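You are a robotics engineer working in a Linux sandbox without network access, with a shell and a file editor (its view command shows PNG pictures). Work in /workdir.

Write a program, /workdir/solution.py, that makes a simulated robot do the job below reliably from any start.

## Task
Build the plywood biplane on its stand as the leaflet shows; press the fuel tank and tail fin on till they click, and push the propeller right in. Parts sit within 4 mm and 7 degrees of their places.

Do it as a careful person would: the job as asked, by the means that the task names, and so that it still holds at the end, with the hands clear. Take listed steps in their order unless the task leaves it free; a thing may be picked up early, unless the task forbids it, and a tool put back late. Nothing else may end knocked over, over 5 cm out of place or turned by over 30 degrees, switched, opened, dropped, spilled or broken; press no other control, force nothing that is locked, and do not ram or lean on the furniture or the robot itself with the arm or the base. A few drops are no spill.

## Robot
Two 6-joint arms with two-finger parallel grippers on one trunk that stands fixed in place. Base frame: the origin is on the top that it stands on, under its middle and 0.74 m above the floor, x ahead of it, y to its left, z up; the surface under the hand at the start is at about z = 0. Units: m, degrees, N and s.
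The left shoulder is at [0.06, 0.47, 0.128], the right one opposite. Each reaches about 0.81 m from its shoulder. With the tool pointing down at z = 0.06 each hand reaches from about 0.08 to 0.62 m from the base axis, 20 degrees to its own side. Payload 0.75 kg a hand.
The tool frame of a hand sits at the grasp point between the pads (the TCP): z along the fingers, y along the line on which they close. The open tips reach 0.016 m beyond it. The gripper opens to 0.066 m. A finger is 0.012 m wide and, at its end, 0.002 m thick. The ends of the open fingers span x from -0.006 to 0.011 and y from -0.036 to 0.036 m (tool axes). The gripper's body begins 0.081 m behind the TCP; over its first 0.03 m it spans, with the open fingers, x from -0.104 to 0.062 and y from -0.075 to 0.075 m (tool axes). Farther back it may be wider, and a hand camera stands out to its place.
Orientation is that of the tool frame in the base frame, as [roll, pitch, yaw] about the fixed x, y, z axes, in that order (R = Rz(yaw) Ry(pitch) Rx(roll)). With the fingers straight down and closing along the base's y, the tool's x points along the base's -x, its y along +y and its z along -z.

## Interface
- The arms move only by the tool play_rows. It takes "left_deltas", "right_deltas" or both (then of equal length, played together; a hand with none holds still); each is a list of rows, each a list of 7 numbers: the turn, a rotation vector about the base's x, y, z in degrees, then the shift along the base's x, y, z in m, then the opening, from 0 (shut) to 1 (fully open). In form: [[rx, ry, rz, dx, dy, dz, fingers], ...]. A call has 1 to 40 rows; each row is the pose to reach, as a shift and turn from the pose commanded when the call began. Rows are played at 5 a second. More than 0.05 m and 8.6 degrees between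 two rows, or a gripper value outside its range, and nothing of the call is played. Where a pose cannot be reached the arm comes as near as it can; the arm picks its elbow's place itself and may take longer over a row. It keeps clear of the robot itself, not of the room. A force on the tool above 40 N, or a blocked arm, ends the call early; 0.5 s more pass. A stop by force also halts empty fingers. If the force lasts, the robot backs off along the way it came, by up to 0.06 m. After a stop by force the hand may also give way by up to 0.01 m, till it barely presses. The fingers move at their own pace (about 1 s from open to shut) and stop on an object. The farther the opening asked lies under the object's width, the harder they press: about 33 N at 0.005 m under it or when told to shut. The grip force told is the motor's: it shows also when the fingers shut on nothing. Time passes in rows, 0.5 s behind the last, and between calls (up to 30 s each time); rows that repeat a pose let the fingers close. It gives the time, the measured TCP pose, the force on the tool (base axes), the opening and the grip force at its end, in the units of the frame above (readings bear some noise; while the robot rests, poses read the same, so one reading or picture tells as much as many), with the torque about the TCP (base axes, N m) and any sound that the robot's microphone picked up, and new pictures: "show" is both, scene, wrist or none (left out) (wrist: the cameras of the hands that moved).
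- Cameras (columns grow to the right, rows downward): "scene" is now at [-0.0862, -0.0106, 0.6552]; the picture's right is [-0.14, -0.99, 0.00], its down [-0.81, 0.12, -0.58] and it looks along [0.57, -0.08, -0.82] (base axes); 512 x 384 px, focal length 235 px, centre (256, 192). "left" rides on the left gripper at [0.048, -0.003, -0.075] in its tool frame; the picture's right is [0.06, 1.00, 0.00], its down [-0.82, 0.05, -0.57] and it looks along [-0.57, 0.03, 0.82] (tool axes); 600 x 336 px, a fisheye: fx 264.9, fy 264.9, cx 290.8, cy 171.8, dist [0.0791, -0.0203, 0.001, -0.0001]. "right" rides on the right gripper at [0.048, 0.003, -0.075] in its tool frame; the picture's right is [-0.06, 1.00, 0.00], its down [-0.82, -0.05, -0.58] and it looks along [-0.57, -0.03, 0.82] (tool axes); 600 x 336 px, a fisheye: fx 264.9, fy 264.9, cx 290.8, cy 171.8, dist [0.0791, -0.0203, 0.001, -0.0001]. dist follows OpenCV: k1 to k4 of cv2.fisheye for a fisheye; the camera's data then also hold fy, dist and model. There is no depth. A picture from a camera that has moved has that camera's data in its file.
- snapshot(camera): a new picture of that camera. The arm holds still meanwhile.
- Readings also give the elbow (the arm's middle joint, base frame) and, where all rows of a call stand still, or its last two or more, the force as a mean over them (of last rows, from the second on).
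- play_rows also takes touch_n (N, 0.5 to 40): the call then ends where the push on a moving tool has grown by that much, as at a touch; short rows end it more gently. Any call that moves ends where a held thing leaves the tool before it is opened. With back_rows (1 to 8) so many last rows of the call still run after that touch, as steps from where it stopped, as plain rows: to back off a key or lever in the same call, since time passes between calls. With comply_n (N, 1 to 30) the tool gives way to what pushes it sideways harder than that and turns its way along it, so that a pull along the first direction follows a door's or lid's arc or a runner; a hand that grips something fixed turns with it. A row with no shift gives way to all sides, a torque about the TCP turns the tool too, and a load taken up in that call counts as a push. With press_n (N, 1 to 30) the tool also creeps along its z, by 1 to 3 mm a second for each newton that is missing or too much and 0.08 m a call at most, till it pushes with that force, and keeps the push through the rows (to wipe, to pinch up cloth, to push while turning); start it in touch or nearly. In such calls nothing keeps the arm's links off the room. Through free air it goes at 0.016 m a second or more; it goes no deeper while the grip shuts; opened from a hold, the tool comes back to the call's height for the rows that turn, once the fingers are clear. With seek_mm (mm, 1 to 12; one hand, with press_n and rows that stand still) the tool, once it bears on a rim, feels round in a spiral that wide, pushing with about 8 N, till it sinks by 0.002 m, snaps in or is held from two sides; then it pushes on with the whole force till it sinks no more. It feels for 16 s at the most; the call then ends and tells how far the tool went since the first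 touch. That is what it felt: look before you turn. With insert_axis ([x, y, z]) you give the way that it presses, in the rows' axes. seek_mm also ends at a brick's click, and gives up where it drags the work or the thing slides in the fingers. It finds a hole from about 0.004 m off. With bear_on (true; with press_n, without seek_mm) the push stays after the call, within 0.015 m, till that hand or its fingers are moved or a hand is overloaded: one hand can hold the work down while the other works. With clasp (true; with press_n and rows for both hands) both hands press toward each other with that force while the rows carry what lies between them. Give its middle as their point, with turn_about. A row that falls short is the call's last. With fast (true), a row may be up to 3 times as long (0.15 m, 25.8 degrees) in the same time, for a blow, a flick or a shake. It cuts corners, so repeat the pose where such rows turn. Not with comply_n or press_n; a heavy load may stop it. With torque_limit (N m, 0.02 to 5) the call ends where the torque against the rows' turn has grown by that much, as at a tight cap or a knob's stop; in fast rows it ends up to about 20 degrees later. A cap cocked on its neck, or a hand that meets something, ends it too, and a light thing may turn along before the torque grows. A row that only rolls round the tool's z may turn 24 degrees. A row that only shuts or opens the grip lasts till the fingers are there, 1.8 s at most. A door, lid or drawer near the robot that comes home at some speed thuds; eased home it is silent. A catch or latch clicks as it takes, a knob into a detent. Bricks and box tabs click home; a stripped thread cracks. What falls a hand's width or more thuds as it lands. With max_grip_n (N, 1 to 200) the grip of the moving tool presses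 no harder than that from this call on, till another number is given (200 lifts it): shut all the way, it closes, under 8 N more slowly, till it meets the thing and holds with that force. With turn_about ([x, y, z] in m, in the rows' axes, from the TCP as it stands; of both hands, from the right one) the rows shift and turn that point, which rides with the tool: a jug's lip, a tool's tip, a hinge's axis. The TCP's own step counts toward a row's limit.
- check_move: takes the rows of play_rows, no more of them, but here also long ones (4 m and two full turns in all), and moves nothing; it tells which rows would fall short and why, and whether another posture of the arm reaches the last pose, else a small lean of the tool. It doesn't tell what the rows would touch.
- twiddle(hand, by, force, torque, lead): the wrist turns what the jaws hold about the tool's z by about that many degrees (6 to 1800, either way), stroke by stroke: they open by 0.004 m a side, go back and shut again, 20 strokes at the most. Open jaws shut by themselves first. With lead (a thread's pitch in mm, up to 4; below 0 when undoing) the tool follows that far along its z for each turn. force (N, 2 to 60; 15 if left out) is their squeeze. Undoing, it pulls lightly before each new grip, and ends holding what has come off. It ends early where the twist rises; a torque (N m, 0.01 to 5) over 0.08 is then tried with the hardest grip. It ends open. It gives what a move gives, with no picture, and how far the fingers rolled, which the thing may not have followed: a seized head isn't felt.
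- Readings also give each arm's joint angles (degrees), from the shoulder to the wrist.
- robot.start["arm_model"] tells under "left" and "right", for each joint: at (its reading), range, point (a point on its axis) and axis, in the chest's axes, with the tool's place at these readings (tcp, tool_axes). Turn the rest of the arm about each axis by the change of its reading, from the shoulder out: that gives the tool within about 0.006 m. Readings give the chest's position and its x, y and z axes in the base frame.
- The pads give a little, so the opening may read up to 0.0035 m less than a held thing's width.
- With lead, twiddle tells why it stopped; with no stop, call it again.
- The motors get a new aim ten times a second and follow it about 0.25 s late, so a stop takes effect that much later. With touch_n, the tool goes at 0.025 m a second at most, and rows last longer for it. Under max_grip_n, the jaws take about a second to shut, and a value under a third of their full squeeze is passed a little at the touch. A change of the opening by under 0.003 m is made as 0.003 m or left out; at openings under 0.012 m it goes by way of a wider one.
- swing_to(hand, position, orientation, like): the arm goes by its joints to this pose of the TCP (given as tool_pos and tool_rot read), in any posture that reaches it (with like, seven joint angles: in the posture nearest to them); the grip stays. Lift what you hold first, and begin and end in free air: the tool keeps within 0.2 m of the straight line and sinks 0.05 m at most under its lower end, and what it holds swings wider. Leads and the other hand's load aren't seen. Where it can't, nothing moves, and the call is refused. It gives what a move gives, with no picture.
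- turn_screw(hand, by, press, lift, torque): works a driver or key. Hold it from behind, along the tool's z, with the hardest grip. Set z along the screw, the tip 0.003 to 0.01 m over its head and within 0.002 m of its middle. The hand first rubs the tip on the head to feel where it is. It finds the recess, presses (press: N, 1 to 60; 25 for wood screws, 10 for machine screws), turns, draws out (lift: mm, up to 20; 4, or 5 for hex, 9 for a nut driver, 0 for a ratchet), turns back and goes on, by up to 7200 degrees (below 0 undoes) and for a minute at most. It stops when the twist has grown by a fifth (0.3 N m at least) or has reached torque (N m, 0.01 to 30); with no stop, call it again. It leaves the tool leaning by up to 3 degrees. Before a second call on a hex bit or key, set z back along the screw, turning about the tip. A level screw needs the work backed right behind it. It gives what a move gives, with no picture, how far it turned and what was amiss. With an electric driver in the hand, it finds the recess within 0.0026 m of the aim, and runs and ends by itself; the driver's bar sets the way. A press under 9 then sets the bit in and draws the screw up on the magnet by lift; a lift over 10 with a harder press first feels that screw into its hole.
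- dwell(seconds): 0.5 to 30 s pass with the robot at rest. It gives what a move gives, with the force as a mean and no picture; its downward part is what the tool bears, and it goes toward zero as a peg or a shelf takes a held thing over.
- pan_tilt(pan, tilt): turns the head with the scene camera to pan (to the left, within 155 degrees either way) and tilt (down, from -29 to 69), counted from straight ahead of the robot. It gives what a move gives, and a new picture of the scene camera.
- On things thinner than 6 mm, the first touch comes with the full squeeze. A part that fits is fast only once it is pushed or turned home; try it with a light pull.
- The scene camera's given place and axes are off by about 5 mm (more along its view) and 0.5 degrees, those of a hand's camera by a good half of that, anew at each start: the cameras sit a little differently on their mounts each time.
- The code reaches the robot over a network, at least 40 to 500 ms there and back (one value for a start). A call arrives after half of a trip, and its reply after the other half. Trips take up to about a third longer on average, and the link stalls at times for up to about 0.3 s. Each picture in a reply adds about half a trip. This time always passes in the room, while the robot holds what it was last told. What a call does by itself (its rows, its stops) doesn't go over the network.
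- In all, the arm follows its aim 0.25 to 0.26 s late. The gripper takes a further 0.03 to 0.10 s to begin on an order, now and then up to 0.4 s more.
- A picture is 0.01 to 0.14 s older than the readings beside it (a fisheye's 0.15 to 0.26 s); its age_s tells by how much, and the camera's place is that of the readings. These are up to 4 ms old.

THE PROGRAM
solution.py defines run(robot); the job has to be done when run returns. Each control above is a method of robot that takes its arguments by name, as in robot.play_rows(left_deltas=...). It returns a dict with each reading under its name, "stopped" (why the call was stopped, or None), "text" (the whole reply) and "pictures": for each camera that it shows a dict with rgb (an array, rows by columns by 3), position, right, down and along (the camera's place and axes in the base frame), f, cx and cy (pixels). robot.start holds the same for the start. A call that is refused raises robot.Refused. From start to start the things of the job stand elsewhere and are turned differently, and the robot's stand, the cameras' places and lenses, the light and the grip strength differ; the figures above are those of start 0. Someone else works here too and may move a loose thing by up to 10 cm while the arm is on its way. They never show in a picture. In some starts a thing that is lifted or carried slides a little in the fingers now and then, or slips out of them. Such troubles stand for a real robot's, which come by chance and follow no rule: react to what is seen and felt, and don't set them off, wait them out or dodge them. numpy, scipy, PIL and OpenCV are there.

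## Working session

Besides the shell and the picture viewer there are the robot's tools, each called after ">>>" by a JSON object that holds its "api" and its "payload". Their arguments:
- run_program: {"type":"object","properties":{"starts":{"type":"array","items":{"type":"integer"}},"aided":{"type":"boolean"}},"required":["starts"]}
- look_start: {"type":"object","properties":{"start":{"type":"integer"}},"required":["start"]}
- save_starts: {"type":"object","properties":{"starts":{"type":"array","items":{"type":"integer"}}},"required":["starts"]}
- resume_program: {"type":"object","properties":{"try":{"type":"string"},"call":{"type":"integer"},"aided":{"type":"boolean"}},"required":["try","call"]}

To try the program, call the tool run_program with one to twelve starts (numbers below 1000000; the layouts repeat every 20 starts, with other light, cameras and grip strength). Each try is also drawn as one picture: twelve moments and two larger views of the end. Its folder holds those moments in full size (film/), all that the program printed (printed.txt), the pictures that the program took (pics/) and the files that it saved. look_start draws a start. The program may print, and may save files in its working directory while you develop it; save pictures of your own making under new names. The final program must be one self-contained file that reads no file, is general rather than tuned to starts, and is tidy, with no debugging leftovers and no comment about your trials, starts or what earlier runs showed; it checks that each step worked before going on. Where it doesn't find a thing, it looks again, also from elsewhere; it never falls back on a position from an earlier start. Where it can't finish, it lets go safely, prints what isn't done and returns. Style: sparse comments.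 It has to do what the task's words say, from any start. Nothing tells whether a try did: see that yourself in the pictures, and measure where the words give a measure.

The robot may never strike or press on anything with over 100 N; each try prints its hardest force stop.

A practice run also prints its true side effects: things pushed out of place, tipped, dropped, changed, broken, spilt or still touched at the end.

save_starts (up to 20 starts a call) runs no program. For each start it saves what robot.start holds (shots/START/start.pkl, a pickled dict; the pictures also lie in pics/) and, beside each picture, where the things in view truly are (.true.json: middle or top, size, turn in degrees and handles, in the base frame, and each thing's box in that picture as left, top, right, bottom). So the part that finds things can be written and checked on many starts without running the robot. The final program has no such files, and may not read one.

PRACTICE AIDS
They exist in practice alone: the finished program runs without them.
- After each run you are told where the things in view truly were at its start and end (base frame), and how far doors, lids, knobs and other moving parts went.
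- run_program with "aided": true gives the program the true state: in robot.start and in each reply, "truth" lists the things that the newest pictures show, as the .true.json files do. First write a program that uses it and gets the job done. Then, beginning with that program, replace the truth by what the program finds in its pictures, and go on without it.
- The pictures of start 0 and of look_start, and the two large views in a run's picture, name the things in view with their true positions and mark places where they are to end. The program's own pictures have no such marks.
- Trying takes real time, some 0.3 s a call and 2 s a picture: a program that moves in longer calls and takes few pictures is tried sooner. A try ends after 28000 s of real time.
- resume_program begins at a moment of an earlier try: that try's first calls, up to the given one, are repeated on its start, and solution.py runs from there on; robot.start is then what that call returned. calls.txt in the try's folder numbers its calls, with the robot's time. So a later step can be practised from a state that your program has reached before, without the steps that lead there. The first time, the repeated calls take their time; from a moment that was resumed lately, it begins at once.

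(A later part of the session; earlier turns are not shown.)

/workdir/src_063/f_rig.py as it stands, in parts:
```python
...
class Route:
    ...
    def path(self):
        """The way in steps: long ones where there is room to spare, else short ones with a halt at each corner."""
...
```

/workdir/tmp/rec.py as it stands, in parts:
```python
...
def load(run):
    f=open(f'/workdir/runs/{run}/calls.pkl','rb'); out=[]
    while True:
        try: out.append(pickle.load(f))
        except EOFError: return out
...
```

>>> {"api": "run_program", "payload": {"starts": [403,405,411,413,414,415,416,417,418,419,420,429]}}

```text
start 403: the program ran to its end; ended at 1272 s after 529 calls; force stops 0; side effects: none; picture: runs/064_start403/film.png
truly, at the start (base frame, m): biplane stand middle [0.305, 0.044, 0.041], turned 93.0 degrees; undercarriage middle [0.153, -0.343, 0.036], turned 90.0 degrees; lower wing middle [0.27, 0.344, 0.028], turned -108.0 degrees; fuselage middle [0.14, -0.102, 0.035], turned 177.0 degrees; wing strut middle [0.24, -0.277, 0.036], turned -91.0 degrees; wing strut middle [0.24, -0.315, 0.036], turned -91.0 degrees; upper wing middle [0.339, 0.322, 0.028], turned -108.0 degrees; tailplane middle [0.224, 0.435, 0.028], turned -108.0 degrees; propeller middle [0.256, -0.351, 0.043], turned -1.0 degrees; fuel tank middle [0.157, 0.367, 0.007], turned 52.0 degrees; tail fin middle [0.21, 0.198, 0.006], turned 143.0 degrees; wing parts board middle [0.274, 0.343, 0.013], turned -108.0 degrees; biplane leaflet middle [0.546, 0.076, 0.133], turned -92.0 degrees; fuselage parts board middle [0.287, -0.261, 0.025], turned -91.0 degrees
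truly, at the end (base frame, m): biplane stand middle [0.303, 0.042, 0.041], turned 92.0 degrees; undercarriage middle [0.329, 0.043, 0.043], turned 92.0 degrees; lower wing middle [0.329, 0.043, 0.063], turned -88.0 degrees; fuselage middle [0.301, 0.042, 0.101], turned 92.0 degrees; wing strut middle [0.327, 0.121, 0.092], turned 92.0 degrees; wing strut middle [0.331, -0.035, 0.092], turned -88.0 degrees; upper wing middle [0.329, 0.043, 0.121], turned -89.0 degrees; tailplane middle [0.232, 0.039, 0.095], turned 92.0 degrees; propeller middle [0.379, 0.045, 0.086], turned 92.0 degrees; fuel tank middle [0.329, 0.043, 0.131], turned 92.0 degrees; tail fin middle [0.231, 0.039, 0.12], turned 92.0 degrees; wing parts board middle [0.275, 0.342, 0.013], turned -108.0 degrees; fuselage parts board middle [0.286, -0.262, 0.025], turned -91.0 degrees; biplane leaflet middle [0.546, 0.076, 0.133], turned -92.0 degrees
done 10

start 405: the program ran to its end; ended at 1119 s after 509 calls; force stops 0; side effects: none; picture: runs/064_start405/film.png
truly, at the start (base frame, m): biplane stand middle [0.318, -0.022, 0.041], turned 159.0 degrees; undercarriage middle [0.301, -0.227, 0.04], turned -95.0 degrees; lower wing middle [0.341, 0.3, 0.028], turned -91.0 degrees; fuselage middle [0.396, -0.286, 0.051], turned 175.0 degrees; wing strut middle [0.296, -0.309, 0.036], turned -95.0 degrees; wing strut middle [0.292, -0.346, 0.036], turned -95.0 degrees; upper wing middle [0.414, 0.298, 0.028], turned -91.0 degrees; tailplane middle [0.272, 0.374, 0.028], turned -91.0 degrees; propeller middle [0.305, -0.384, 0.043], turned -5.0 degrees; fuel tank middle [0.274, 0.211, 0.023], turned -106.0 degrees; tail fin middle [0.363, 0.132, 0.006], turned -140.0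 degrees; wing parts board middle [0.346, 0.3, 0.013], turned -91.0 degrees; biplane leaflet middle [0.585, 0.051, 0.133], turned -86.0 degrees; fuselage parts board middle [0.343, -0.297, 0.025], turned -95.0 degrees
truly, at the end (base frame, m): biplane stand middle [0.316, -0.026, 0.041], turned 160.0 degrees; undercarriage middle [0.324, -0.002, 0.043], turned -20.0 degrees; lower wing middle [0.324, -0.002, 0.063], turned -19.0 degrees; fuselage middle [0.315, -0.028, 0.101], turned 160.0 degrees; wing strut middle [0.251, 0.024, 0.092], turned -19.0 degrees; wing strut middle [0.398, -0.027, 0.092], turned -19.0 degrees; upper wing middle [0.324, -0.002, 0.121], turned -19.0 degrees; tailplane middle [0.291, -0.093, 0.095], turned 161.0 degrees; propeller middle [0.341, 0.045, 0.086], turned 161.0 degrees; fuel tank middle [0.324, -0.002, 0.131], turned -20.0 degrees; tail fin middle [0.291, -0.094, 0.12], turned 161.0 degrees; fuselage parts board middle [0.34, -0.297, 0.025], turned -95.0 degrees; wing parts board middle [0.346, 0.3, 0.013], turned -91.0 degrees; biplane leaflet middle [0.585, 0.051, 0.133], turned -86.0 degrees
done 10

start 411: the program ran to its end; ended at 1038 s after 430 calls; force stops 0; side effects: none; picture: runs/064_start411/film.png
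truly, at the start (base frame, m): biplane stand middle [0.25, -0.059, 0.041], turned 41.0 degrees; undercarriage middle [0.237, -0.274, 0.04], turned -89.0 degrees; lower wing middle [0.278, 0.279, 0.028], turned -89.0 degrees; fuselage middle [0.122, -0.28, 0.035], turned -22.0 degrees; wing strut middle [0.241, -0.356, 0.036], turned -89.0 degrees; wing strut middle [0.241, -0.394, 0.036], turned -89.0 degrees; upper wing middle [0.351, 0.28, 0.028], turned -89.0 degrees; tailplane middle [0.206, 0.35, 0.028], turned -89.0 degrees; propeller middle [0.258, -0.43, 0.043], turned 1.0 degrees; fuel tank middle [0.11, 0.3, 0.007], turned -13.0 degrees; tail fin middle [0.133, 0.154, 0.006], turned -50.0 degrees; fuselage parts board middle [0.286, -0.339, 0.025], turned -89.0 degrees; biplane leaflet middle [0.52, -0.042, 0.133], turned -86.0 degrees; wing parts board middle [0.283, 0.279, 0.013], turned -89.0 degrees
truly, at the end (base frame, m): biplane stand middle [0.25, -0.058, 0.041], turned 42.0 degrees; undercarriage middle [0.267, -0.077, 0.043], turned 42.0 degrees; lower wing middle [0.267, -0.077, 0.063], turned 42.0 degrees; fuselage middle [0.248, -0.056, 0.101], turned 41.0 degrees; wing strut middle [0.325, -0.025, 0.092], turned 42.0 degrees; wing strut middle [0.209, -0.13, 0.092], turned -138.0 degrees; upper wing middle [0.267, -0.077, 0.121], turned 42.0 degrees; tailplane middle [0.203, -0.005, 0.095], turned 41.0 degrees; propeller middle [0.3, -0.115, 0.086], turned 43.0 degrees; fuel tank middle [0.267, -0.077, 0.131], turned -137.0 degrees; tail fin middle [0.202, -0.003, 0.12], turned 41.0 degrees; fuselage parts board middle [0.285, -0.34, 0.025], turned -89.0 degrees; wing parts board middle [0.283, 0.279, 0.013], turned -89.0 degrees;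 biplane leaflet middle [0.52, -0.042, 0.133], turned -86.0 degrees
done 10

start 413: the program ran to its end; ended at 1123 s after 532 calls; force stops 0; side effects: none; picture: runs/064_start413/film.png
truly, at the start (base frame, m): biplane stand middle [0.297, -0.028, 0.041], turned 56.0 degrees; undercarriage middle [0.091, -0.233, 0.036], turned -2.0 degrees; lower wing middle [0.275, 0.259, 0.028], turned -84.0 degrees; fuselage middle [0.295, -0.169, 0.035], turned 88.0 degrees; wing strut middle [0.258, -0.365, 0.036], turned -85.0 degrees; wing strut middle [0.262, -0.403, 0.036], turned -85.0 degrees; upper wing middle [0.347, 0.266, 0.028], turned -84.0 degrees; tailplane middle [0.197, 0.323, 0.028], turned -84.0 degrees; propeller middle [0.281, -0.438, 0.043], turned 5.0 degrees; fuel tank middle [0.131, 0.131, 0.007], turned -84.0 degrees; tail fin middle [0.276, 0.114, 0.006], turned 35.0 degrees; fuselage parts board middle [0.303, -0.345, 0.025], turned -85.0 degrees; wing parts board middle [0.28, 0.259, 0.013], turned -84.0 degrees; biplane leaflet middle [0.562, -0.054, 0.133], turned -92.0 degrees
truly, at the end (base frame, m): biplane stand middle [0.296, -0.029, 0.041], turned 55.0 degrees; undercarriage middle [0.318, -0.043, 0.043], turned 55.0 degrees; lower wing middle [0.318, -0.043, 0.063], turned -124.0 degrees; fuselage middle [0.294, -0.027, 0.101], turned 56.0 degrees; wing strut middle [0.362, 0.021, 0.092], turned -124.0 degrees; wing strut middle [0.274, -0.108, 0.092], turned -124.0 degrees; upper wing middle [0.318, -0.043, 0.121], turned 56.0 degrees; tailplane middle [0.237, 0.01, 0.095], turned 56.0 degrees; propeller middle [0.359, -0.071, 0.086], turned 57.0 degrees; fuel tank middle [0.318, -0.043, 0.131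], turned -125.0 degrees; tail fin middle [0.236, 0.012, 0.12], turned 56.0 degrees; fuselage parts board middle [0.302, -0.345, 0.025], turned -85.0 degrees; wing parts board middle [0.28, 0.259, 0.013], turned -84.0 degrees; biplane leaflet middle [0.562, -0.054, 0.133], turned -92.0 degrees
done 10

start 414: the program ran to its end; ended at 2160 s after 813 calls; force stops 0; side effects: plane propeller is still touched; picture: runs/064_start414/film.png
truly, at the start (base frame, m): biplane stand middle [0.344, 0.059, 0.041], turned 41.0 degrees; undercarriage middle [0.303, -0.154, 0.04], turned -91.0 degrees; lower wing middle [0.339, 0.333, 0.028], turned -82.0 degrees; fuselage middle [0.402, -0.206, 0.051], turned 179.0 degrees; wing strut middle [0.304, -0.236, 0.036], turned -91.0 degrees; wing strut middle [0.303, -0.274, 0.036], turned -91.0 degrees; upper wing middle [0.411, 0.343, 0.028], turned -82.0 degrees; tailplane middle [0.258, 0.394, 0.028], turned -82.0 degrees; propeller middle [0.319, -0.311, 0.043], turned -1.0 degrees; fuel tank middle [0.178, 0.278, 0.007], turned 64.0 degrees; tail fin middle [0.175, 0.191, 0.006], turned 135.0 degrees; wing parts board middle [0.343, 0.333, 0.013], turned -82.0 degrees; fuselage parts board middle [0.35, -0.221, 0.025], turned -91.0 degrees; biplane leaflet middle [0.596, 0.09, 0.133], turned -83.0 degrees
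truly, at the end (base frame, m): biplane stand middle [0.358, 0.036, 0.041], turned 42.0 degrees; undercarriage middle [0.375, 0.016, 0.044], turned -138.0 degrees; lower wing middle [0.375, 0.016, 0.063], turned -138.0 degrees; fuselage middle [0.167, -0.299, 0.035], turned -52.0 degrees; wing strut middle [0.467, 0.136, 0.003], turned -161.0 degrees; wing strut middle [0.395, -0.033, 0.023], turned -22.0 degrees; upper wing middle [0.139, -0.309, 0.053], turned 127.0 degrees; tailplane middle [0.223, -0.259, 0.03], turned -52.0 degrees; propeller middle [0.109, -0.352, 0.021], turned -52.0 degrees; fuel tank middle [0.137, -0.306, 0.062], turned 128.0 degrees; tail fin middle [0.218, -0.25, 0.052], turned -52.0 degrees; wing parts board middle [0.343, 0.333, 0.013], turned -82.0 degrees; fuselage parts board middle [0.371, -0.22, 0.025], turned -85.0 degrees; biplane leaflet middle [0.596, 0.09, 0.133], turned -83.0 degrees
, propeller)
    ~~~~~~~~~~~~^^^^^^^^^^^^^^^^^^^^^
  File "/workdir/src/i_job.py", line 693, in persist
    raise Trouble('giving up on the %s' % thing.name)
a_kin.Trouble: giving up on the propeller

done 9

start 415: the program ran to its end; ended at 78 s after 28 calls; force stops 0; side effects: none; picture: runs/064_start415/film.png
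truly, at the start (base frame, m): biplane stand middle [0.286, -0.029, 0.041], turned -94.0 degrees; undercarriage middle [0.248, -0.239, 0.04], turned -98.0 degrees; lower wing middle [0.264, 0.243, 0.028], turned -85.0 degrees; fuselage middle [0.34, -0.304, 0.051], turned 172.0 degrees; wing strut middle [0.239, -0.321, 0.036], turned -98.0 degrees; wing strut middle [0.233, -0.358, 0.036], turned -98.0 degrees; upper wing middle [0.336, 0.249, 0.028], turned -85.0 degrees; tailplane middle [0.186, 0.307, 0.028], turned -85.0 degrees; propeller middle [0.244, -0.397, 0.043], turned -8.0 degrees; fuel tank middle [0.159, 0.171, 0.018], turned 98.0 degrees; tail fin middle [0.261, 0.086, 0.006], turned -31.0 degrees; fuselage parts board middle [0.286, -0.311, 0.025], turned -98.0 degrees; wing parts board middle [0.269, 0.243, 0.013], turned -85.0 degrees; biplane leaflet middle [0.539, 0.001, 0.133], turned -96.0 degrees
truly, at the end (base frame, m): biplane stand middle [0.286, -0.029, 0.041], turned -94.0 degrees; undercarriage middle [0.248, -0.239, 0.04], turned -98.0 degrees; lower wing middle [0.264, 0.243, 0.028], turned -85.0 degrees; fuselage middle [0.34, -0.304, 0.051], turned 172.0 degrees; wing strut middle [0.239, -0.321, 0.036], turned -98.0 degrees; wing strut middle [0.233, -0.358, 0.036], turned -98.0 degrees; upper wing middle [0.336, 0.249, 0.028], turned -85.0 degrees; tailplane middle [0.186, 0.307, 0.028], turned -85.0 degrees; propeller middle [0.244, -0.397, 0.043], turned -8.0 degrees; fuel tank middle [0.159, 0.171, 0.018], turned 98.0 degrees; tail fin middle [0.261, 0.086, 0.006], turned -31.0 degrees; fuselage parts board middle [0.286, -0.311, 0.025], turned -98.0 degrees; wing parts board middle [0.269, 0.243, 0.013], turned -85.0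 degrees; biplane leaflet middle [0.539, 0.001, 0.133], turned -96.0 degrees
~~~~~~~~^^^^^^^^^^^^^^^^^^^^^^^^^^^^^^^^^^^^^^
  File "/workdir/src/i_job.py", line 693, in persist
    raise Trouble('giving up on the %s' % thing.name)
a_kin.Trouble: giving up on the undercarriage

done 0

start 416: the program ran to its end; ended at 1203 s after 522 calls; force stops 0; side effects: none; picture: runs/064_start416/film.png
truly, at the start (base frame, m): biplane stand middle [0.324, 0.061, 0.041], turned -117.0 degrees; undercarriage middle [0.277, -0.122, 0.04], turned -94.0 degrees; lower wing middle [0.297, 0.391, 0.028], turned -79.0 degrees; fuselage middle [0.373, -0.179, 0.051], turned 176.0 degrees; wing strut middle [0.273, -0.204, 0.036], turned -94.0 degrees; wing strut middle [0.271, -0.242, 0.036], turned -94.0 degrees; upper wing middle [0.369, 0.405, 0.028], turned -79.0 degrees; tailplane middle [0.214, 0.448, 0.028], turned -79.0 degrees; propeller middle [0.284, -0.279, 0.043], turned -4.0 degrees; fuel tank middle [0.232, 0.356, 0.023], turned 11.0 degrees; tail fin middle [0.283, 0.232, 0.006], turned -81.0 degrees; fuselage parts board middle [0.32, -0.191, 0.025], turned -94.0 degrees; wing parts board middle [0.302, 0.392, 0.013], turned -79.0 degrees; biplane leaflet middle [0.602, 0.09, 0.133], turned -88.0 degrees
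truly, at the end (base frame, m): biplane stand middle [0.321, 0.057, 0.041], turned -116.0 degrees; undercarriage middle [0.298, 0.069, 0.043], turned -116.0 degrees; lower wing middle [0.298, 0.069, 0.063], turned -115.0 degrees; fuselage middle [0.323, 0.057, 0.101], turned -115.0 degrees; wing strut middle [0.264, -0.002, 0.092], turned 65.0 degrees; wing strut middle [0.331, 0.14, 0.092], turned -115.0 degrees; upper wing middle [0.298, 0.069, 0.121], turned -115.0 degrees; tailplane middle [0.385, 0.027, 0.095], turned -116.0 degrees; propeller middle [0.252, 0.091, 0.086], turned -116.0 degrees; fuel tank middle [0.298, 0.069, 0.131], turned 64.0 degrees; tail fin middle [0.386, 0.027, 0.12], turned -115.0 degrees; wing parts board middle [0.302, 0.392, 0.013], turned -79.0 degrees; fuselage parts board middle [0.32, -0.19, 0.025], turned -94.0 degrees; biplane leaflet middle [0.602, 0.09, 0.133], turned -88.0 degrees
done 10

start 417: the program ran to its end; ended at 1014 s after 426 calls; force stops 0; side effects: none; picture: runs/064_start417/film.png
truly, at the start (base frame, m): biplane stand middle [0.285, 0.077, 0.041], turned 89.0 degrees; undercarriage middle [0.311, -0.128, 0.04], turned -88.0 degrees; lower wing middle [0.328, 0.439, 0.028], turned -90.0 degrees; fuselage middle [0.413, -0.175, 0.051], turned -178.0 degrees; wing strut middle [0.316, -0.21, 0.036], turned -88.0 degrees; wing strut middle [0.317, -0.248, 0.036], turned -88.0 degrees; upper wing middle [0.401, 0.438, 0.028], turned -90.0 degrees; tailplane middle [0.258, 0.512, 0.028], turned -90.0 degrees; propeller middle [0.335, -0.284, 0.043], turned 2.0 degrees; fuel tank middle [0.192, 0.434, 0.007], turned -108.0 degrees; tail fin middle [0.153, 0.268, 0.006],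 turned -55.0 degrees; fuselage parts board middle [0.361, -0.192, 0.025], turned -88.0 degrees; wing parts board middle [0.333, 0.439, 0.013], turned -90.0 degrees; biplane leaflet middle [0.606, 0.045, 0.133], turned -89.0 degrees
truly, at the end (base frame, m): biplane stand middle [0.282, 0.072, 0.041], turned 87.0 degrees; undercarriage middle [0.308, 0.07, 0.043], turned -93.0 degrees; lower wing middle [0.308, 0.071, 0.063], turned -93.0 degrees; fuselage middle [0.28, 0.071, 0.101], turned 88.0 degrees; wing strut middle [0.312, 0.148, 0.092], turned 87.0 degrees; wing strut middle [0.304, -0.007, 0.092], turned -93.0 degrees; upper wing middle [0.308, 0.07, 0.121], turned -93.0 degrees; tailplane middle [0.212, 0.073, 0.095], turned 89.0 degrees; propeller middle [0.359, 0.069, 0.086], turned 88.0 degrees; fuel tank middle [0.308, 0.07, 0.131], turned 89.0 degrees; tail fin middle [0.21, 0.073, 0.12], turned 89.0 degrees; wing parts board middle [0.333, 0.439, 0.013], turned -90.0 degrees; fuselage parts board middle [0.359, -0.194, 0.025], turned -87.0 degrees; biplane leaflet middle [0.606, 0.045, 0.133], turned -89.0 degrees
done 10

start 418: the program ran to its end; ended at 919 s after 440 calls; force stops 0; side effects: none; picture: runs/064_start418/film.png
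truly, at the start (base frame, m): biplane stand middle [0.297, 0.077, 0.041], turned -100.0 degrees; undercarriage middle [0.363, -0.335, 0.036], turned 172.0 degrees; lower wing middle [0.334, 0.433, 0.028], turned -79.0 degrees; fuselage middle [0.446, 0.17, 0.035], turned 3.0 degrees; wing strut middle [0.304, -0.181, 0.036], turned -92.0 degrees; wing strut middle [0.303, -0.219, 0.036], turned -92.0 degrees; upper wing middle [0.406, 0.447, 0.028], turned -79.0 degrees; tailplane middle [0.251, 0.491, 0.028], turned -79.0 degrees; propeller middle [0.318, -0.256, 0.043], turned -2.0 degrees; fuel tank middle [0.292, 0.261, 0.007], turned 53.0 degrees; tail fin middle [0.253, 0.191, 0.006], turned -174.0 degrees; wing parts board middle [0.339, 0.434, 0.013], turned -79.0 degrees; fuselage parts board middle [0.351, -0.167, 0.025], turned -92.0 degrees; biplane leaflet middle [0.604, 0.146, 0.133], turned -93.0 degrees
truly, at the end (base frame, m): biplane stand middle [0.295, 0.074, 0.041], turned -99.0 degrees; undercarriage middle [0.27, 0.078, 0.043], turned -99.0 degrees; lower wing middle [0.27, 0.078, 0.063], turned -99.0 degrees; fuselage middle [0.298, 0.074, 0.101], turned -98.0 degrees; wing strut middle [0.258, 0.001, 0.092], turned -99.0 degrees; wing strut middle [0.282, 0.155, 0.092], turned -99.0 degrees; upper wing middle [0.27, 0.078, 0.121], turned -99.0 degrees; tailplane middle [0.366, 0.064, 0.095], turned -98.0 degrees; propeller middle [0.22, 0.086, 0.086], turned -100.0 degrees; fuel tank middle [0.27, 0.078, 0.131], turned 82.0 degrees; tail fin middle [0.367, 0.064, 0.12], turned -98.0 degrees; wing parts board middle [0.339, 0.434, 0.013], turned -79.0 degrees; fuselage parts board middle [0.351, -0.167, 0.025], turned -92.0 degrees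; biplane leaflet middle [0.604, 0.146, 0.133], turned -93.0 degrees
done 10

start 419: the program ran to its end; ended at 976 s after 461 calls; force stops 0; side effects: none; picture: runs/064_start419/film.png
truly, at the start (base frame, m): biplane stand middle [0.278, -0.049, 0.041], turned 89.0 degrees; undercarriage middle [0.116, -0.16, 0.036], turned 63.0 degrees; lower wing middle [0.27, 0.259, 0.028], turned -58.0 degrees; fuselage middle [0.177, -0.342, 0.035], turned -178.0 degrees; wing strut middle [0.29, -0.36, 0.036], turned -88.0 degrees; wing strut middle [0.291, -0.398, 0.036], turned -88.0 degrees; upper wing middle [0.332, 0.297, 0.028], turned -58.0 degrees; tailplane middle [0.172, 0.282, 0.028], turned -58.0 degrees; propeller middle [0.308, -0.434, 0.043], turned 2.0 degrees; fuel tank middle [0.214, 0.152, 0.016], turned 87.0 degrees; tail fin middle [0.208, 0.118, 0.006], turned 121.0 degrees; fuselage parts board middle [0.336, -0.343, 0.025], turned -88.0 degrees; wing parts board middle [0.274, 0.261, 0.013], turned -58.0 degrees; biplane leaflet middle [0.616, -0.034, 0.133], turned -88.0 degrees
truly, at the end (base frame, m): biplane stand middle [0.278, -0.052, 0.041], turned 87.0 degrees; lower wing middle [0.304, -0.053, 0.063], turned 88.0 degrees; fuselage middle [0.275, -0.051, 0.101], turned 87.0 degrees; wing strut middle [0.307, 0.025, 0.092], turned -92.0 degrees; wing strut middle [0.301, -0.131, 0.092], turned -92.0 degrees; upper wing middle [0.304, -0.053, 0.121], turned -92.0 degrees; tailplane middle [0.207, -0.049, 0.095], turned 88.0 degrees; propeller middle [0.354, -0.055, 0.086], turned 89.0 degrees; fuel tank middle [0.304, -0.053, 0.131], turned 87.0 degrees; tail fin middle [0.206, -0.048, 0.12], turned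 88.0 degrees; fuselage parts board middle [0.335, -0.343, 0.025], turned -88.0 degrees; wing parts board middle [0.274, 0.261, 0.013], turned -58.0 degrees; biplane leaflet middle [0.616, -0.034, 0.133], turned -88.0 degrees
done 10

start 420: the program ran to its end; ended at 1071 s after 436 calls; force stops 0; side effects: none; picture: runs/064_start420/film.png
truly, at the start (base frame, m): biplane stand middle [0.252, -0.013, 0.041], turned 118.0 degrees; undercarriage middle [0.281, -0.161, 0.036], turned 176.0 degrees; lower wing middle [0.275, 0.263, 0.028], turned -91.0 degrees; fuselage middle [0.29, -0.547, 0.035], turned -94.0 degrees; wing strut middle [0.247, -0.376, 0.036], turned -93.0 degrees; wing strut middle [0.244, -0.414, 0.036], turned -93.0 degrees; upper wing middle [0.348, 0.262, 0.028], turned -91.0 degrees; tailplane middle [0.206, 0.336, 0.028], turned -91.0 degrees; propeller middle [0.258, -0.452, 0.043], turned -3.0 degrees; fuel tank middle [0.135, 0.202, 0.007], turned 89.0 degrees; tail fin middle [0.203, 0.177, 0.038], turned -1.0 degrees; wing parts board middle [0.28, 0.263, 0.013], turned -91.0 degrees; biplane leaflet middle [0.534, -0.045, 0.133], turned -93.0 degrees; fuselage parts board middle [0.293, -0.363, 0.025], turned -93.0 degrees
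truly, at the end (base frame, m): biplane stand middle [0.25, -0.017, 0.041], turned 117.0 degrees; undercarriage middle [0.273, -0.005, 0.043], turned -63.0 degrees; lower wing middle [0.273, -0.005, 0.063], turned -64.0 degrees; fuselage middle [0.247, -0.017, 0.101], turned 117.0 degrees; wing strut middle [0.238, 0.065, 0.092], turned -64.0 degrees; wing strut middle [0.307, -0.075, 0.092], turned -64.0 degrees; upper wing middle [0.273, -0.005, 0.121], turned -64.0 degrees; tailplane middle [0.186, -0.048, 0.095], turned 117.0 degrees; propeller middle [0.317, 0.018, 0.086], turned 118.0 degrees; fuel tank middle [0.273, -0.004, 0.131], turned -63.0 degrees; tail fin middle [0.185, -0.049, 0.12], turned 117.0 degrees; fuselage parts board middle [0.293, -0.363, 0.025], turned -93.0 degrees; wing parts board middle [0.281, 0.263, 0.013], turned -91.0 degrees; biplane leaflet middle [0.534, -0.045, 0.133], turned -93.0 degrees
done 10

start 429: the program ran to its end; ended at 1364 s after 513 calls; force stops 0; side effects: none; picture: runs/064_start429/film.png
truly, at the start (base frame, m): biplane stand middle [0.295, -0.093, 0.041], turned -166.0 degrees; undercarriage middle [0.28, -0.281, 0.04], turned -93.0 degrees; lower wing middle [0.274, 0.274, 0.028], turned -66.0 degrees; fuselage middle [0.377, -0.336, 0.051], turned 177.0 degrees; wing strut middle [0.278, -0.363, 0.036], turned -93.0 degrees; wing strut middle [0.276, -0.401, 0.036], turned -93.0 degrees; upper wing middle [0.34, 0.304, 0.028], turned -66.0 degrees; tailplane middle [0.179, 0.311, 0.028], turned -66.0 degrees; propeller middle [0.291, -0.438, 0.043], turned -3.0 degrees; fuel tank middle [0.359, 0.067, 0.007], turned 67.0 degrees; tail fin middle [0.242, 0.053, 0.006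], turned 68.0 degrees; biplane leaflet middle [0.59, -0.08, 0.133], turned -86.0 degrees; wing parts board middle [0.278, 0.276, 0.013], turned -66.0 degrees; fuselage parts board middle [0.325, -0.349, 0.025], turned -93.0 degrees
truly, at the end (base frame, m): biplane stand middle [0.295, -0.092, 0.041], turned -166.0 degrees; undercarriage middle [0.289, -0.067, 0.043], turned 14.0 degrees; lower wing middle [0.289, -0.067, 0.063], turned -166.0 degrees; fuselage middle [0.296, -0.095, 0.101], turned -166.0 degrees; wing strut middle [0.214, -0.086, 0.092], turned 14.0 degrees; wing strut middle [0.365, -0.048, 0.092], turned -166.0 degrees; upper wing middle [0.289, -0.067, 0.121], turned -166.0 degrees; tailplane middle [0.312, -0.161, 0.095], turned -167.0 degrees; propeller middle [0.278, -0.019, 0.086], turned -167.0 degrees; fuel tank middle [0.289, -0.067, 0.131], turned -167.0 degrees; tail fin middle [0.313, -0.163, 0.12], turned -166.0 degrees; fuselage parts board middle [0.324, -0.349, 0.025], turned -93.0 degrees; wing parts board middle [0.278, 0.276, 0.013], turned -66.0 degrees; biplane leaflet middle [0.59, -0.08, 0.133], turned -86.0 degrees
done 10
```

```bash
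cd /workdir; W=170 bash tmp/ll.sh 064_start415 0 40; python3 tmp/v.py 064_start415 2 5 9 12 16 18 c2 s0.7; sed -n 1,347p src/h_find.py | grep -n -E 'def |^class '
```

```text
0 leaflet False [0. 0.]
0 identify stand False [0. 0. 42.] [0. 0. 1.] z [0. 0. 1.]
0 identify wing board False [0. 0. 12.] [0. 0. 1.] z [0. 0. 1.]
0 identify fuselage board False [0. 0. 25.] [0. 0. 1.] z [0. 0. 1.]
6 look left:0.90/161
12 look right:0.91/144
15 24 look 
15 24 leaflet False [0. 0.]
15 24 identify stand False [0. 0. 42.] [0. 0. 1.] z [0. 0. 1.]
15 24 identify wing board False [0. 0. 12.] [0. 0. 1.] z [0. 0. 1.]
15 24 identify fuselage board False [0. 0. 25.] [0. 0. 1.] z [0. 0. 1.]
16 28 look 
16 28 leaflet False [0. 0.]
16 28 identify stand False [0. 0. 42.] [0. 0. 1.] z [0. 0. 1.]
16 28 identify wing board False [0. 0. 12.] [0. 0. 1.] z [0. 0. 1.]
16 28 identify fuselage board False [0. 0. 25.] [0. 0. 1.] z [0. 0. 1.]
17 33 look 
17 33 leaflet False [0. 0.]
17 33 identify stand False [0. 0. 42.] [0. 0. 1.] z [0. 0. 1.]
17 33 identify wing board False [0. 0. 12.] [0. 0. 1.] z [0. 0. 1.]
17 33 identify fuselage board False [0. 0. 25.] [0. 0. 1.] z [0. 0. 1.]
18 38 look 
18 38 leaflet False [0. 0.]
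18 38 identify stand False [0. 0. 42.] [0. 0. 1.] z [0. 0. 1.]
18 38 identify wing board False [0. 0. 12.] [0. 0. 1.] z [0. 0. 1.]
18 38 identify fuselage board False [0. 0. 25.] [0. 0. 1.] z [0. 0. 1.]
18 38 TROUBLE the fuselage board is not to be seen
18 38 > recover undercarriage
20 44 look 
20 44 leaflet False [0. 0.]
20 44 identify stand False [0. 0. 42.] [0. 0. 1.] z [0. 0. 1.]
20 44 identify wing board False [0. 0. 12.] [0. 0. 1.] z [0. 0. 1.]
20 44 identify fuselage board False [0. 0. 25.] [0. 0. 1.] z [0. 0. 1.]
21 48 look 
21 48 leaflet False [0. 0.]
21 48 identify stand False [0. 0. 42.] [0. 0. 1.] z [0. 0. 1.]
21 48 identify wing board False [0. 0. 12.] [0. 0. 1.] z [0. 0. 1.]
21 48 identify fuselage board False [0. 0. 25.] [0. 0. 1.] z [0. 0. 1.]
22 52 look 
22 52 leaflet False [0. 0.]
22 52 identify stand False [0. 0. 42.] [0. 0. 1.] z [0. 0. 1.]
22 52 identify wing board False [0. 0. 12.] [0. 0. 1.] z [0. 0. 1.]
22 52 identify fuselage board False [0. 0. 25.] [0. 0. 1.] z [0. 0. 1.]
23 57 look 
23 57 leaflet False [0. 0.]
23 57 identify stand False [0. 0. 42.] [0. 0. 1.] z [0. 0. 1.]
23 57 identify wing board False [0. 0. 12.] [0. 0. 1.] z [0. 0. 1.]
23 57 identify fuselage board False [0. 0. 25.] [0. 0. 1.] z [0. 0. 1.]
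23 57 TROUBLE the fuselage board is not to be seen
23 57 > recover undercarriage
25 64 look 
25 64 leaflet False [0. 0.]
25 64 identify stand False [0. 0. 42.] [0. 0. 1.] z [0. 0. 1.]
25 64 identify wing board False [0. 0. 12.] [0. 0. 1.] z [0. 0. 1.]
25 64 identify fuselage board False [0. 0. 25.] [0. 0. 1.] z [0. 0. 1.]
26 68 look 
26 68 leaflet False [0. 0.]
26 68 identify stand False [0. 0. 42.] [0. 0. 1.] z [0. 0. 1.]
26 68 identify wing board False [0. 0. 12.] [0. 0. 1.] z [0. 0. 1.]
26 68 identify fuselage board False [0. 0. 25.] [0. 0. 1.] z [0. 0. 1.]
27 72 look 
27 72 leaflet False [0. 0.]
27 72 identify stand False [0. 0. 42.] [0. 0. 1.] z [0. 0. 1.]
27 72 identify wing board False [0. 0. 12.] [0. 0. 1.] z [0. 0. 1.]
27 72 identify fuselage board False [0. 0. 25.] [0. 0. 1.] z [0. 0. 1.]
28 77 look 
28 77 leaflet False [0. 0.]
28 77 identify stand False [0. 0. 42.] [0. 0. 1.] z [0. 0. 1.]
28 77 identify wing board False [0. 0. 12.] [0. 0. 1.] z [0. 0. 1.]
28 77 identify fuselage board False [0. 0. 25.] [0. 0. 1.] z [0. 0. 1.]
28 77 TROUBLE the fuselage board is not to be seen
28 77 TROUBLE giving up on the undercarriage
28 77 Traceback (most recent call last):
 File "/workdir/tmp/devjob.py", line 100, in main
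 if not job.done and not ST['n0']: job.persist(lambda _:job.survey(),job.parts[0],3); ST['S0']=job.stand.pose(); save(job,0)
 ~~~~~~~~~~~^^^^^^^^^^^^^^^^^^^^^^^^^^^^^^^^^^^^^^
 File "/workdir/src/i_job.py", line 693, in persist
 raise Trouble('giving up on the %s' % thing.name)
a_kin.Trouble: giving up on the undercarriage

28 77 END 0 
28 77 cpu 35.949683984 0.055448629999999444
10:def holder(name, x, y, z, yaw=0):
19:def upright(up):
24:def rests(name):
38:class Search:
41:    def __init__(self, picture, world):
46:    def laden(self, name, T):
49:    def update(self):
60:        def full(mask):
76:    def blobs(self, shape):
91:    def guesses(self, name, point, box, ups):
100:        def fan(n):
115:                def placed(d):
125:    def agreement(self, name, T, rays=3000):
138:    def candidates(self, name, ups, hunches=()):
163:class Finder:
166:    def __init__(self, rig):
172:    def missing(self, name):
177:    def right_way_up(self, thing, T):
184:    def identify(self, thing, search, ups, hunches=(), least=.55):
204:    def fill(self, board):
215:    def backing(self, base):
220:    def find_furniture(self, picture):
234:    def find_leaflet(self, picture):
243:    def survey(self):
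271:    def clear_view(self):
275:    def viewpoint(self, points, distance, arms, visited, thing, side):
298:    def go_and_see(self, points, distance, visited, thing=None, side=0 * Z):
307:    def inspect(self, thing, *others, distance=.17, visited=None, side=0 * Z):
312:    def rest(self, thing):
324:    def recognise(self, thing, picture, visited):
341:    def look_over(self):
```

View /workdir/tmp/o.png

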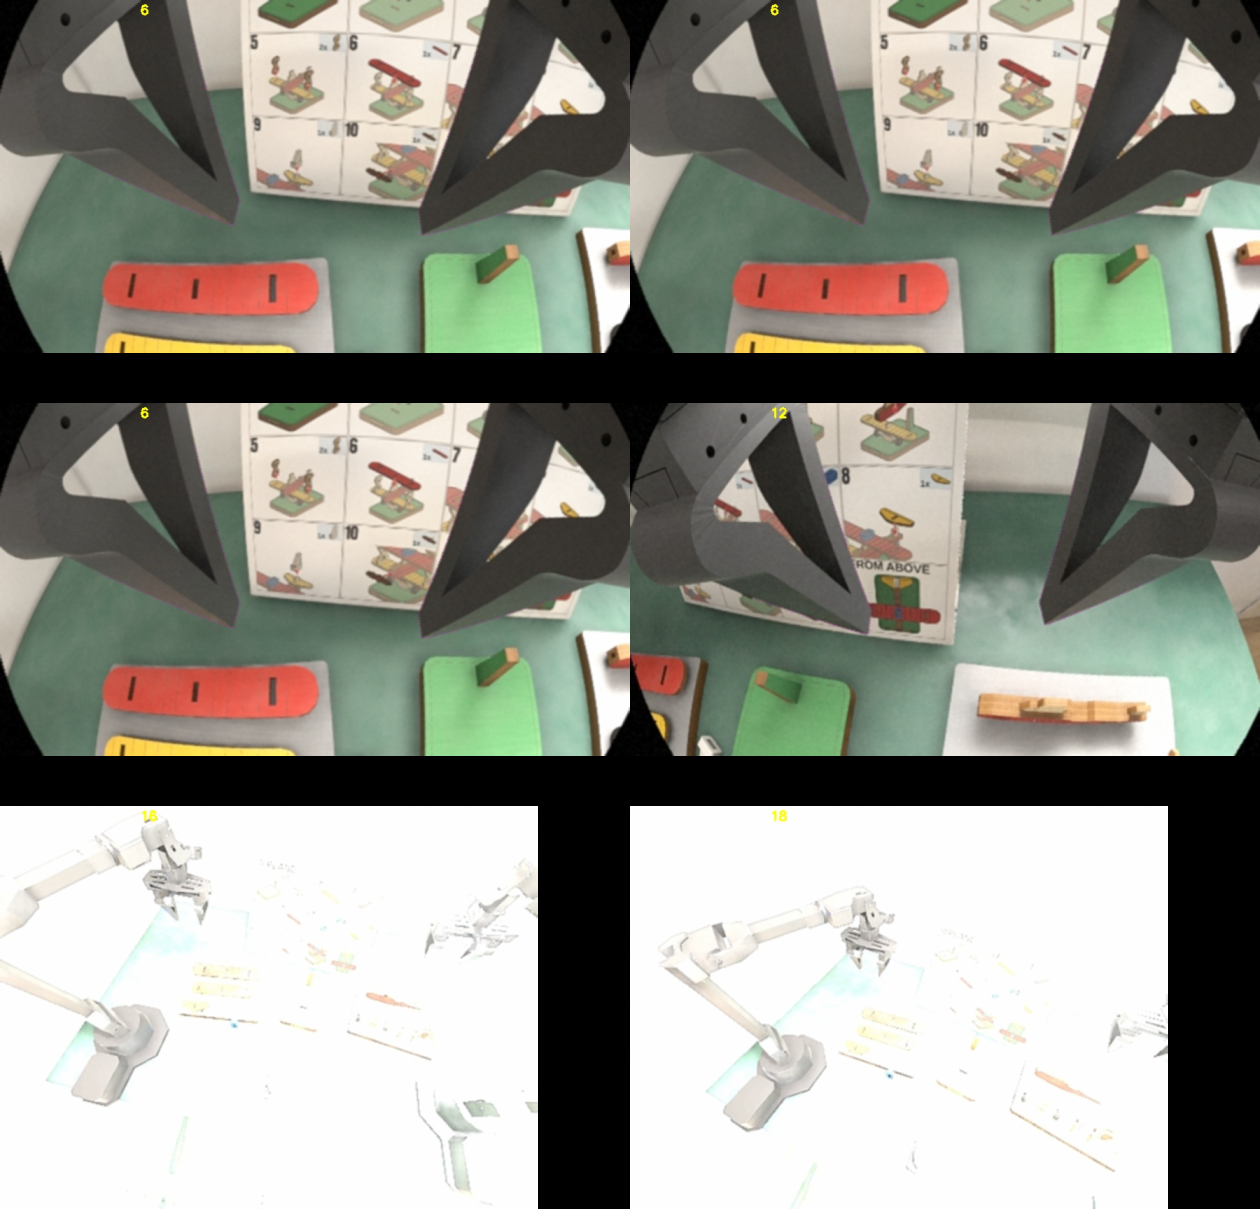

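```bash
cd /workdir && python3 - <<'E'
import sys; sys.path[:0]=['tmp','src']
import numpy as np,cv2
from rec import *
C=load('064_start415')
a=[C[0][2]['pictures']['scene']['rgb'],C[15][2]['pictures']['scene']['rgb']]
cv2.imwrite('tmp/o.png',np.hstack(a)[:,:,::-1]); print([x.mean((0,1)) for x in a])
E
sed -n 1,135p src/d_world.py
```

```text
[array([248.98833211, 249.26478068, 247.75518799]), array([249.3448995 , 249.54896545, 248.12696838])]
from c_parts import *
# ---------------------------------------------------------------- pictures

def tones(rgb):
    v = np.log(rgb + 8.)
    return np.stack([v[..., 0] - v[..., 1], v[..., 2] - v[..., 1], v.mean(-1)], -1)


LEVELS = tones(np.stack(np.meshgrid(*[((np.arange(40) + .5) / 2.5) ** 2] * 3, indexing='ij'), -1).reshape(-1, 3)).astype(np.float32)


def colour_table(mat):
    """How unlike each colour is to each material, in a light that gives the mat this colour.

    A second table also allows for warm shade and strong glare.
    """
    def unlike(shades):
        cost = np.inf
        for t in tones(np.minimum(shades, 255)).astype(np.float32):
            chroma = .045 + .085 * np.hypot(t[0], t[1]) + 2 * np.exp(-t[2])
            bleached = 7 * max(1 - abs(t[0] / tones(mat)[0]) / .7, 0) * (not strict)
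            cost = np.minimum(cost, (LEVELS - t) ** 2 @ np.float32([chroma ** -2, chroma ** -2, .16 ** -2]) + bleached)
        return cost / 2

    strict, odd = [], []
    for colour, darkest, brightest in COLOURS.values():
        shades = np.outer(np.geomspace(darkest, brightest, 9), np.array(colour) * mat / COLOURS['mat'][0])
        sheen = np.maximum(shades.max(1, keepdims=True) - 230, 0) * .45 + shades.mean(1, keepdims=True) * .1
        odd.append(unlike(np.vstack([shades[:-1] * [.7, .6, .42], shades[-2] + np.outer((60, 95, 130), (.9, 1, 1.2))])) + 1.5)
        strict.append(unlike(np.vstack([shades, shades + sheen])))
    return np.transpose(strict), np.minimum(strict, odd).T


class Picture:
    def __init__(self, data, camera):
        self.camera, self.lens = camera, data.get('dist')
        self.f, self.c = data['f'], np.array([data['cx'], data['cy']]) - .5
        self.image = cv2.GaussianBlur(np.asarray(data['rgb'], np.float32), (0, 0), .7)
        self.size = np.array(self.image.shape[1::-1])
        some = self.image[::3, ::3].reshape(-1, 3)
        tone, centre = tones(some), tones(camera.mat)
        for width in (.15, .09, .07):
            mat = (norm(tone[:, :2] - centre[:2], axis=1) < width) & (tone[:, 0] < -.08) & (tone[:, 2] > 4)
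            centre = np.median(tone[mat], 0) if mat.any() else centre
        # A small patch of mat may lie in shadow, and says little about the light.
        trust, mat = min(4 * mat.mean(), 1), np.percentile(some[mat], 60, axis=0) if mat.sum() > 800 else camera.mat
        camera.level = camera.level or mat[1]
        mat = mat * (camera.level / mat[1]) ** (1 - trust)
        if camera.table is None or abs(np.log(mat / camera.mat)).max() > .12:
            camera.mat, camera.table = mat, colour_table(mat)
        self.table, self.lenient = camera.table

    def bend(self, a):
        return a * np.polyval([*self.lens[::-1], 1], a * a)

    def project(self, p):
        if self.lens is None:
            return p[..., :2] / np.maximum(p[..., 2:], 1e-3) * self.f + self.c
        r = np.hypot(p[..., 0], p[..., 1]) + 1e-12
        return p[..., :2] * (self.f * self.bend(np.minimum(np.arctan2(r, p[..., 2]), 1.7)) / r)[..., None] + self.c

    def rays(self, uv):
        v = (uv - self.c) / self.f
        r, angles = norm(v, axis=-1) + 1e-12, np.linspace(0, 1.7, 400)
        a = np.arctan(r) if self.lens is None else np.interp(r, self.bend(angles), angles)
        return np.concatenate([v * (np.sin(a) / r)[..., None], np.cos(a)[..., None]], -1)

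    def within(self, uv, rim=4):
        inside = ((uv > rim) & (uv < self.size - 1 - rim)).all(-1)
        return inside if self.lens is None else inside & (norm(uv - self.c, axis=-1) < 285)

    def sample(self, uv):
        flat = uv.reshape(len(uv), -1, 2).astype(np.float32)
        return cv2.remap(self.image, flat[..., 0], flat[..., 1], cv2.INTER_LINEAR, borderMode=cv2.BORDER_REPLICATE).reshape(*uv.shape[:-1], 3)

    @staticmethod
    def index(rgb):
        return (np.sqrt(rgb) * 2.5).astype(int) @ [1600, 40, 1]


class Outline:
    """Points on the edges of a thing that the camera should see, and the edges that the picture has near them."""

    def __init__(self, picture, view, own, others, centre, spacing=4.):
        bodies, eye, rows = own + others, view[:3, 3], []
        for i, (s, T) in enumerate(own):
            v = (eye - T[:3, 3]) @ T[:3, :3] - s.p
            first, second = (v * s.n1).sum(1) > 0, (v * s.n2).sum(1) > 0
            k = np.flatnonzero((first != second) | (first & s.crease))
            M = inv(view) @ T
            p = apply(M, s.p[k])
            uv, depth = picture.project(p), norm(p, axis=1)
            t = (picture.project(p + 1e-4 * s.t[k] @ M[:3, :3].T) - uv) * 1e4
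            scale = norm(t, axis=1) + 1e-9
            run = np.floor(np.cumsum(scale * s.gap[k]) / spacing)
            m = picture.within(uv) & (p[:, 2] > .005) & (np.diff(run, prepend=0) > 0) & (scale * depth > .25 * picture.f)
            rows.append((p[m], uv[m], (t / scale[:, None])[m], depth[m], s.line[k[m]] + 1000 * i))
        p, uv, t, depth, line = (np.concatenate(c) for c in zip(*rows))
        n = t[:, ::-1] * [1, -1]
        probes = picture.rays(uv[:, None] + n[:, None] * np.array([-2.6, -.15, .15, 2.6])[:, None]).reshape(-1, 3)
        far, body, material, normal = (a.reshape(len(p), 4, *a.shape[1:]) for a in cast(bodies, eye, probes @ view[:3, :3].T))
        mine = (body >= 0) & (body < len(own))

        def alike(a, b):
            return (material[:, a] == material[:, b]) & ((normal[:, a] * normal[:, b]).sum(1) > .75)

        m = (far[:, 1:3].min(1) > depth - .8 * MM) & mine[:, 1:3].any(1) & ~alike(1, 2) & ~alike(0, 3)
        m &= ~((material == DARK) & ~mine & (far < depth[:, None])).any(1)
        self.picture, self.count = picture, m.sum()
        self.uv, self.n, self.t, self.depth, self.line = uv[m], n[m], t[m], depth[m], line[m]
        self.material, self.up, self.mine = material[m][:, ::3], normal[m][:, ::3, 2], mine[m][:, ::3]
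        self.clean = (alike(0, 1) & alike(2, 3))[m]
        self.plain = (self.material[:, 0] != self.material[:, 1]) | (abs(self.up[:, 0] - self.up[:, 1]) > .5)
        slope = np.stack([((picture.project(p[m] + 1e-5 * a) - self.uv) * self.n).sum(1) * 1e5 for a in view[:3, :3]], 1)
        self.slope = np.c_[slope, np.cross(apply(view, p[m]) - centre, slope)]

    def search(self, reach):
        s = np.arange(-reach - 2.5, reach + 2.6, .5)
        uv = self.uv[:, None, None] + self.n[:, None, None] * s[:, None, None] + self.t[:, None, None] * np.array([-1.2, 0, 1.2])[:, None]
        rgb = self.picture.sample(uv).mean(2)
        step = rgb[:, 6:-2] - rgb[:, 2:-6]
        size = norm(step, axis=2)
        contrast = size / np.sqrt(rgb[:, 4:-4].mean(2) + 20)
        index, floor = Picture.index(rgb), np.where(self.mine, .1, .4)
        worth = contrast ** 2 / (contrast ** 2 + 1.)
        for side, cut in enumerate((slice(0, -8), slice(8, None))):
            unlike = self.picture.lenient[index[:, cut], self.material[:, side, None]]
            worth = worth * (floor[:, side, None] + (1 - floor[:, side, None]) / (1 + (unlike / 4) ** 2))
        light = np.log(np.array([np.mean(c[0]) for c in COLOURS.values()])[self.material] * (.55 + .45 * np.maximum(self.up, 0))) @ [-1, 1]
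        worth = np.where(step.sum(2) * light[:, None] < -.4 * abs(step.sum(2)), worth * .3, worth)
        a, b, c = size[:, :-2], size[:, 1:-1], size[:, 2:]
        worth = np.where((b >= a) & (b > c), worth[:, 1:-1], 0)
        place = s[5:-5] + .25 * np.clip((a - c) / np.minimum(a - 2 * b + c, -1e-6), -1, 1)
        best = np.argsort(-worth, axis=1)[:, :2 + int(reach / 6)]
        self.worth, self.place = np.take_along_axis(worth, best, 1), np.take_along_axis(place, best, 1)
```

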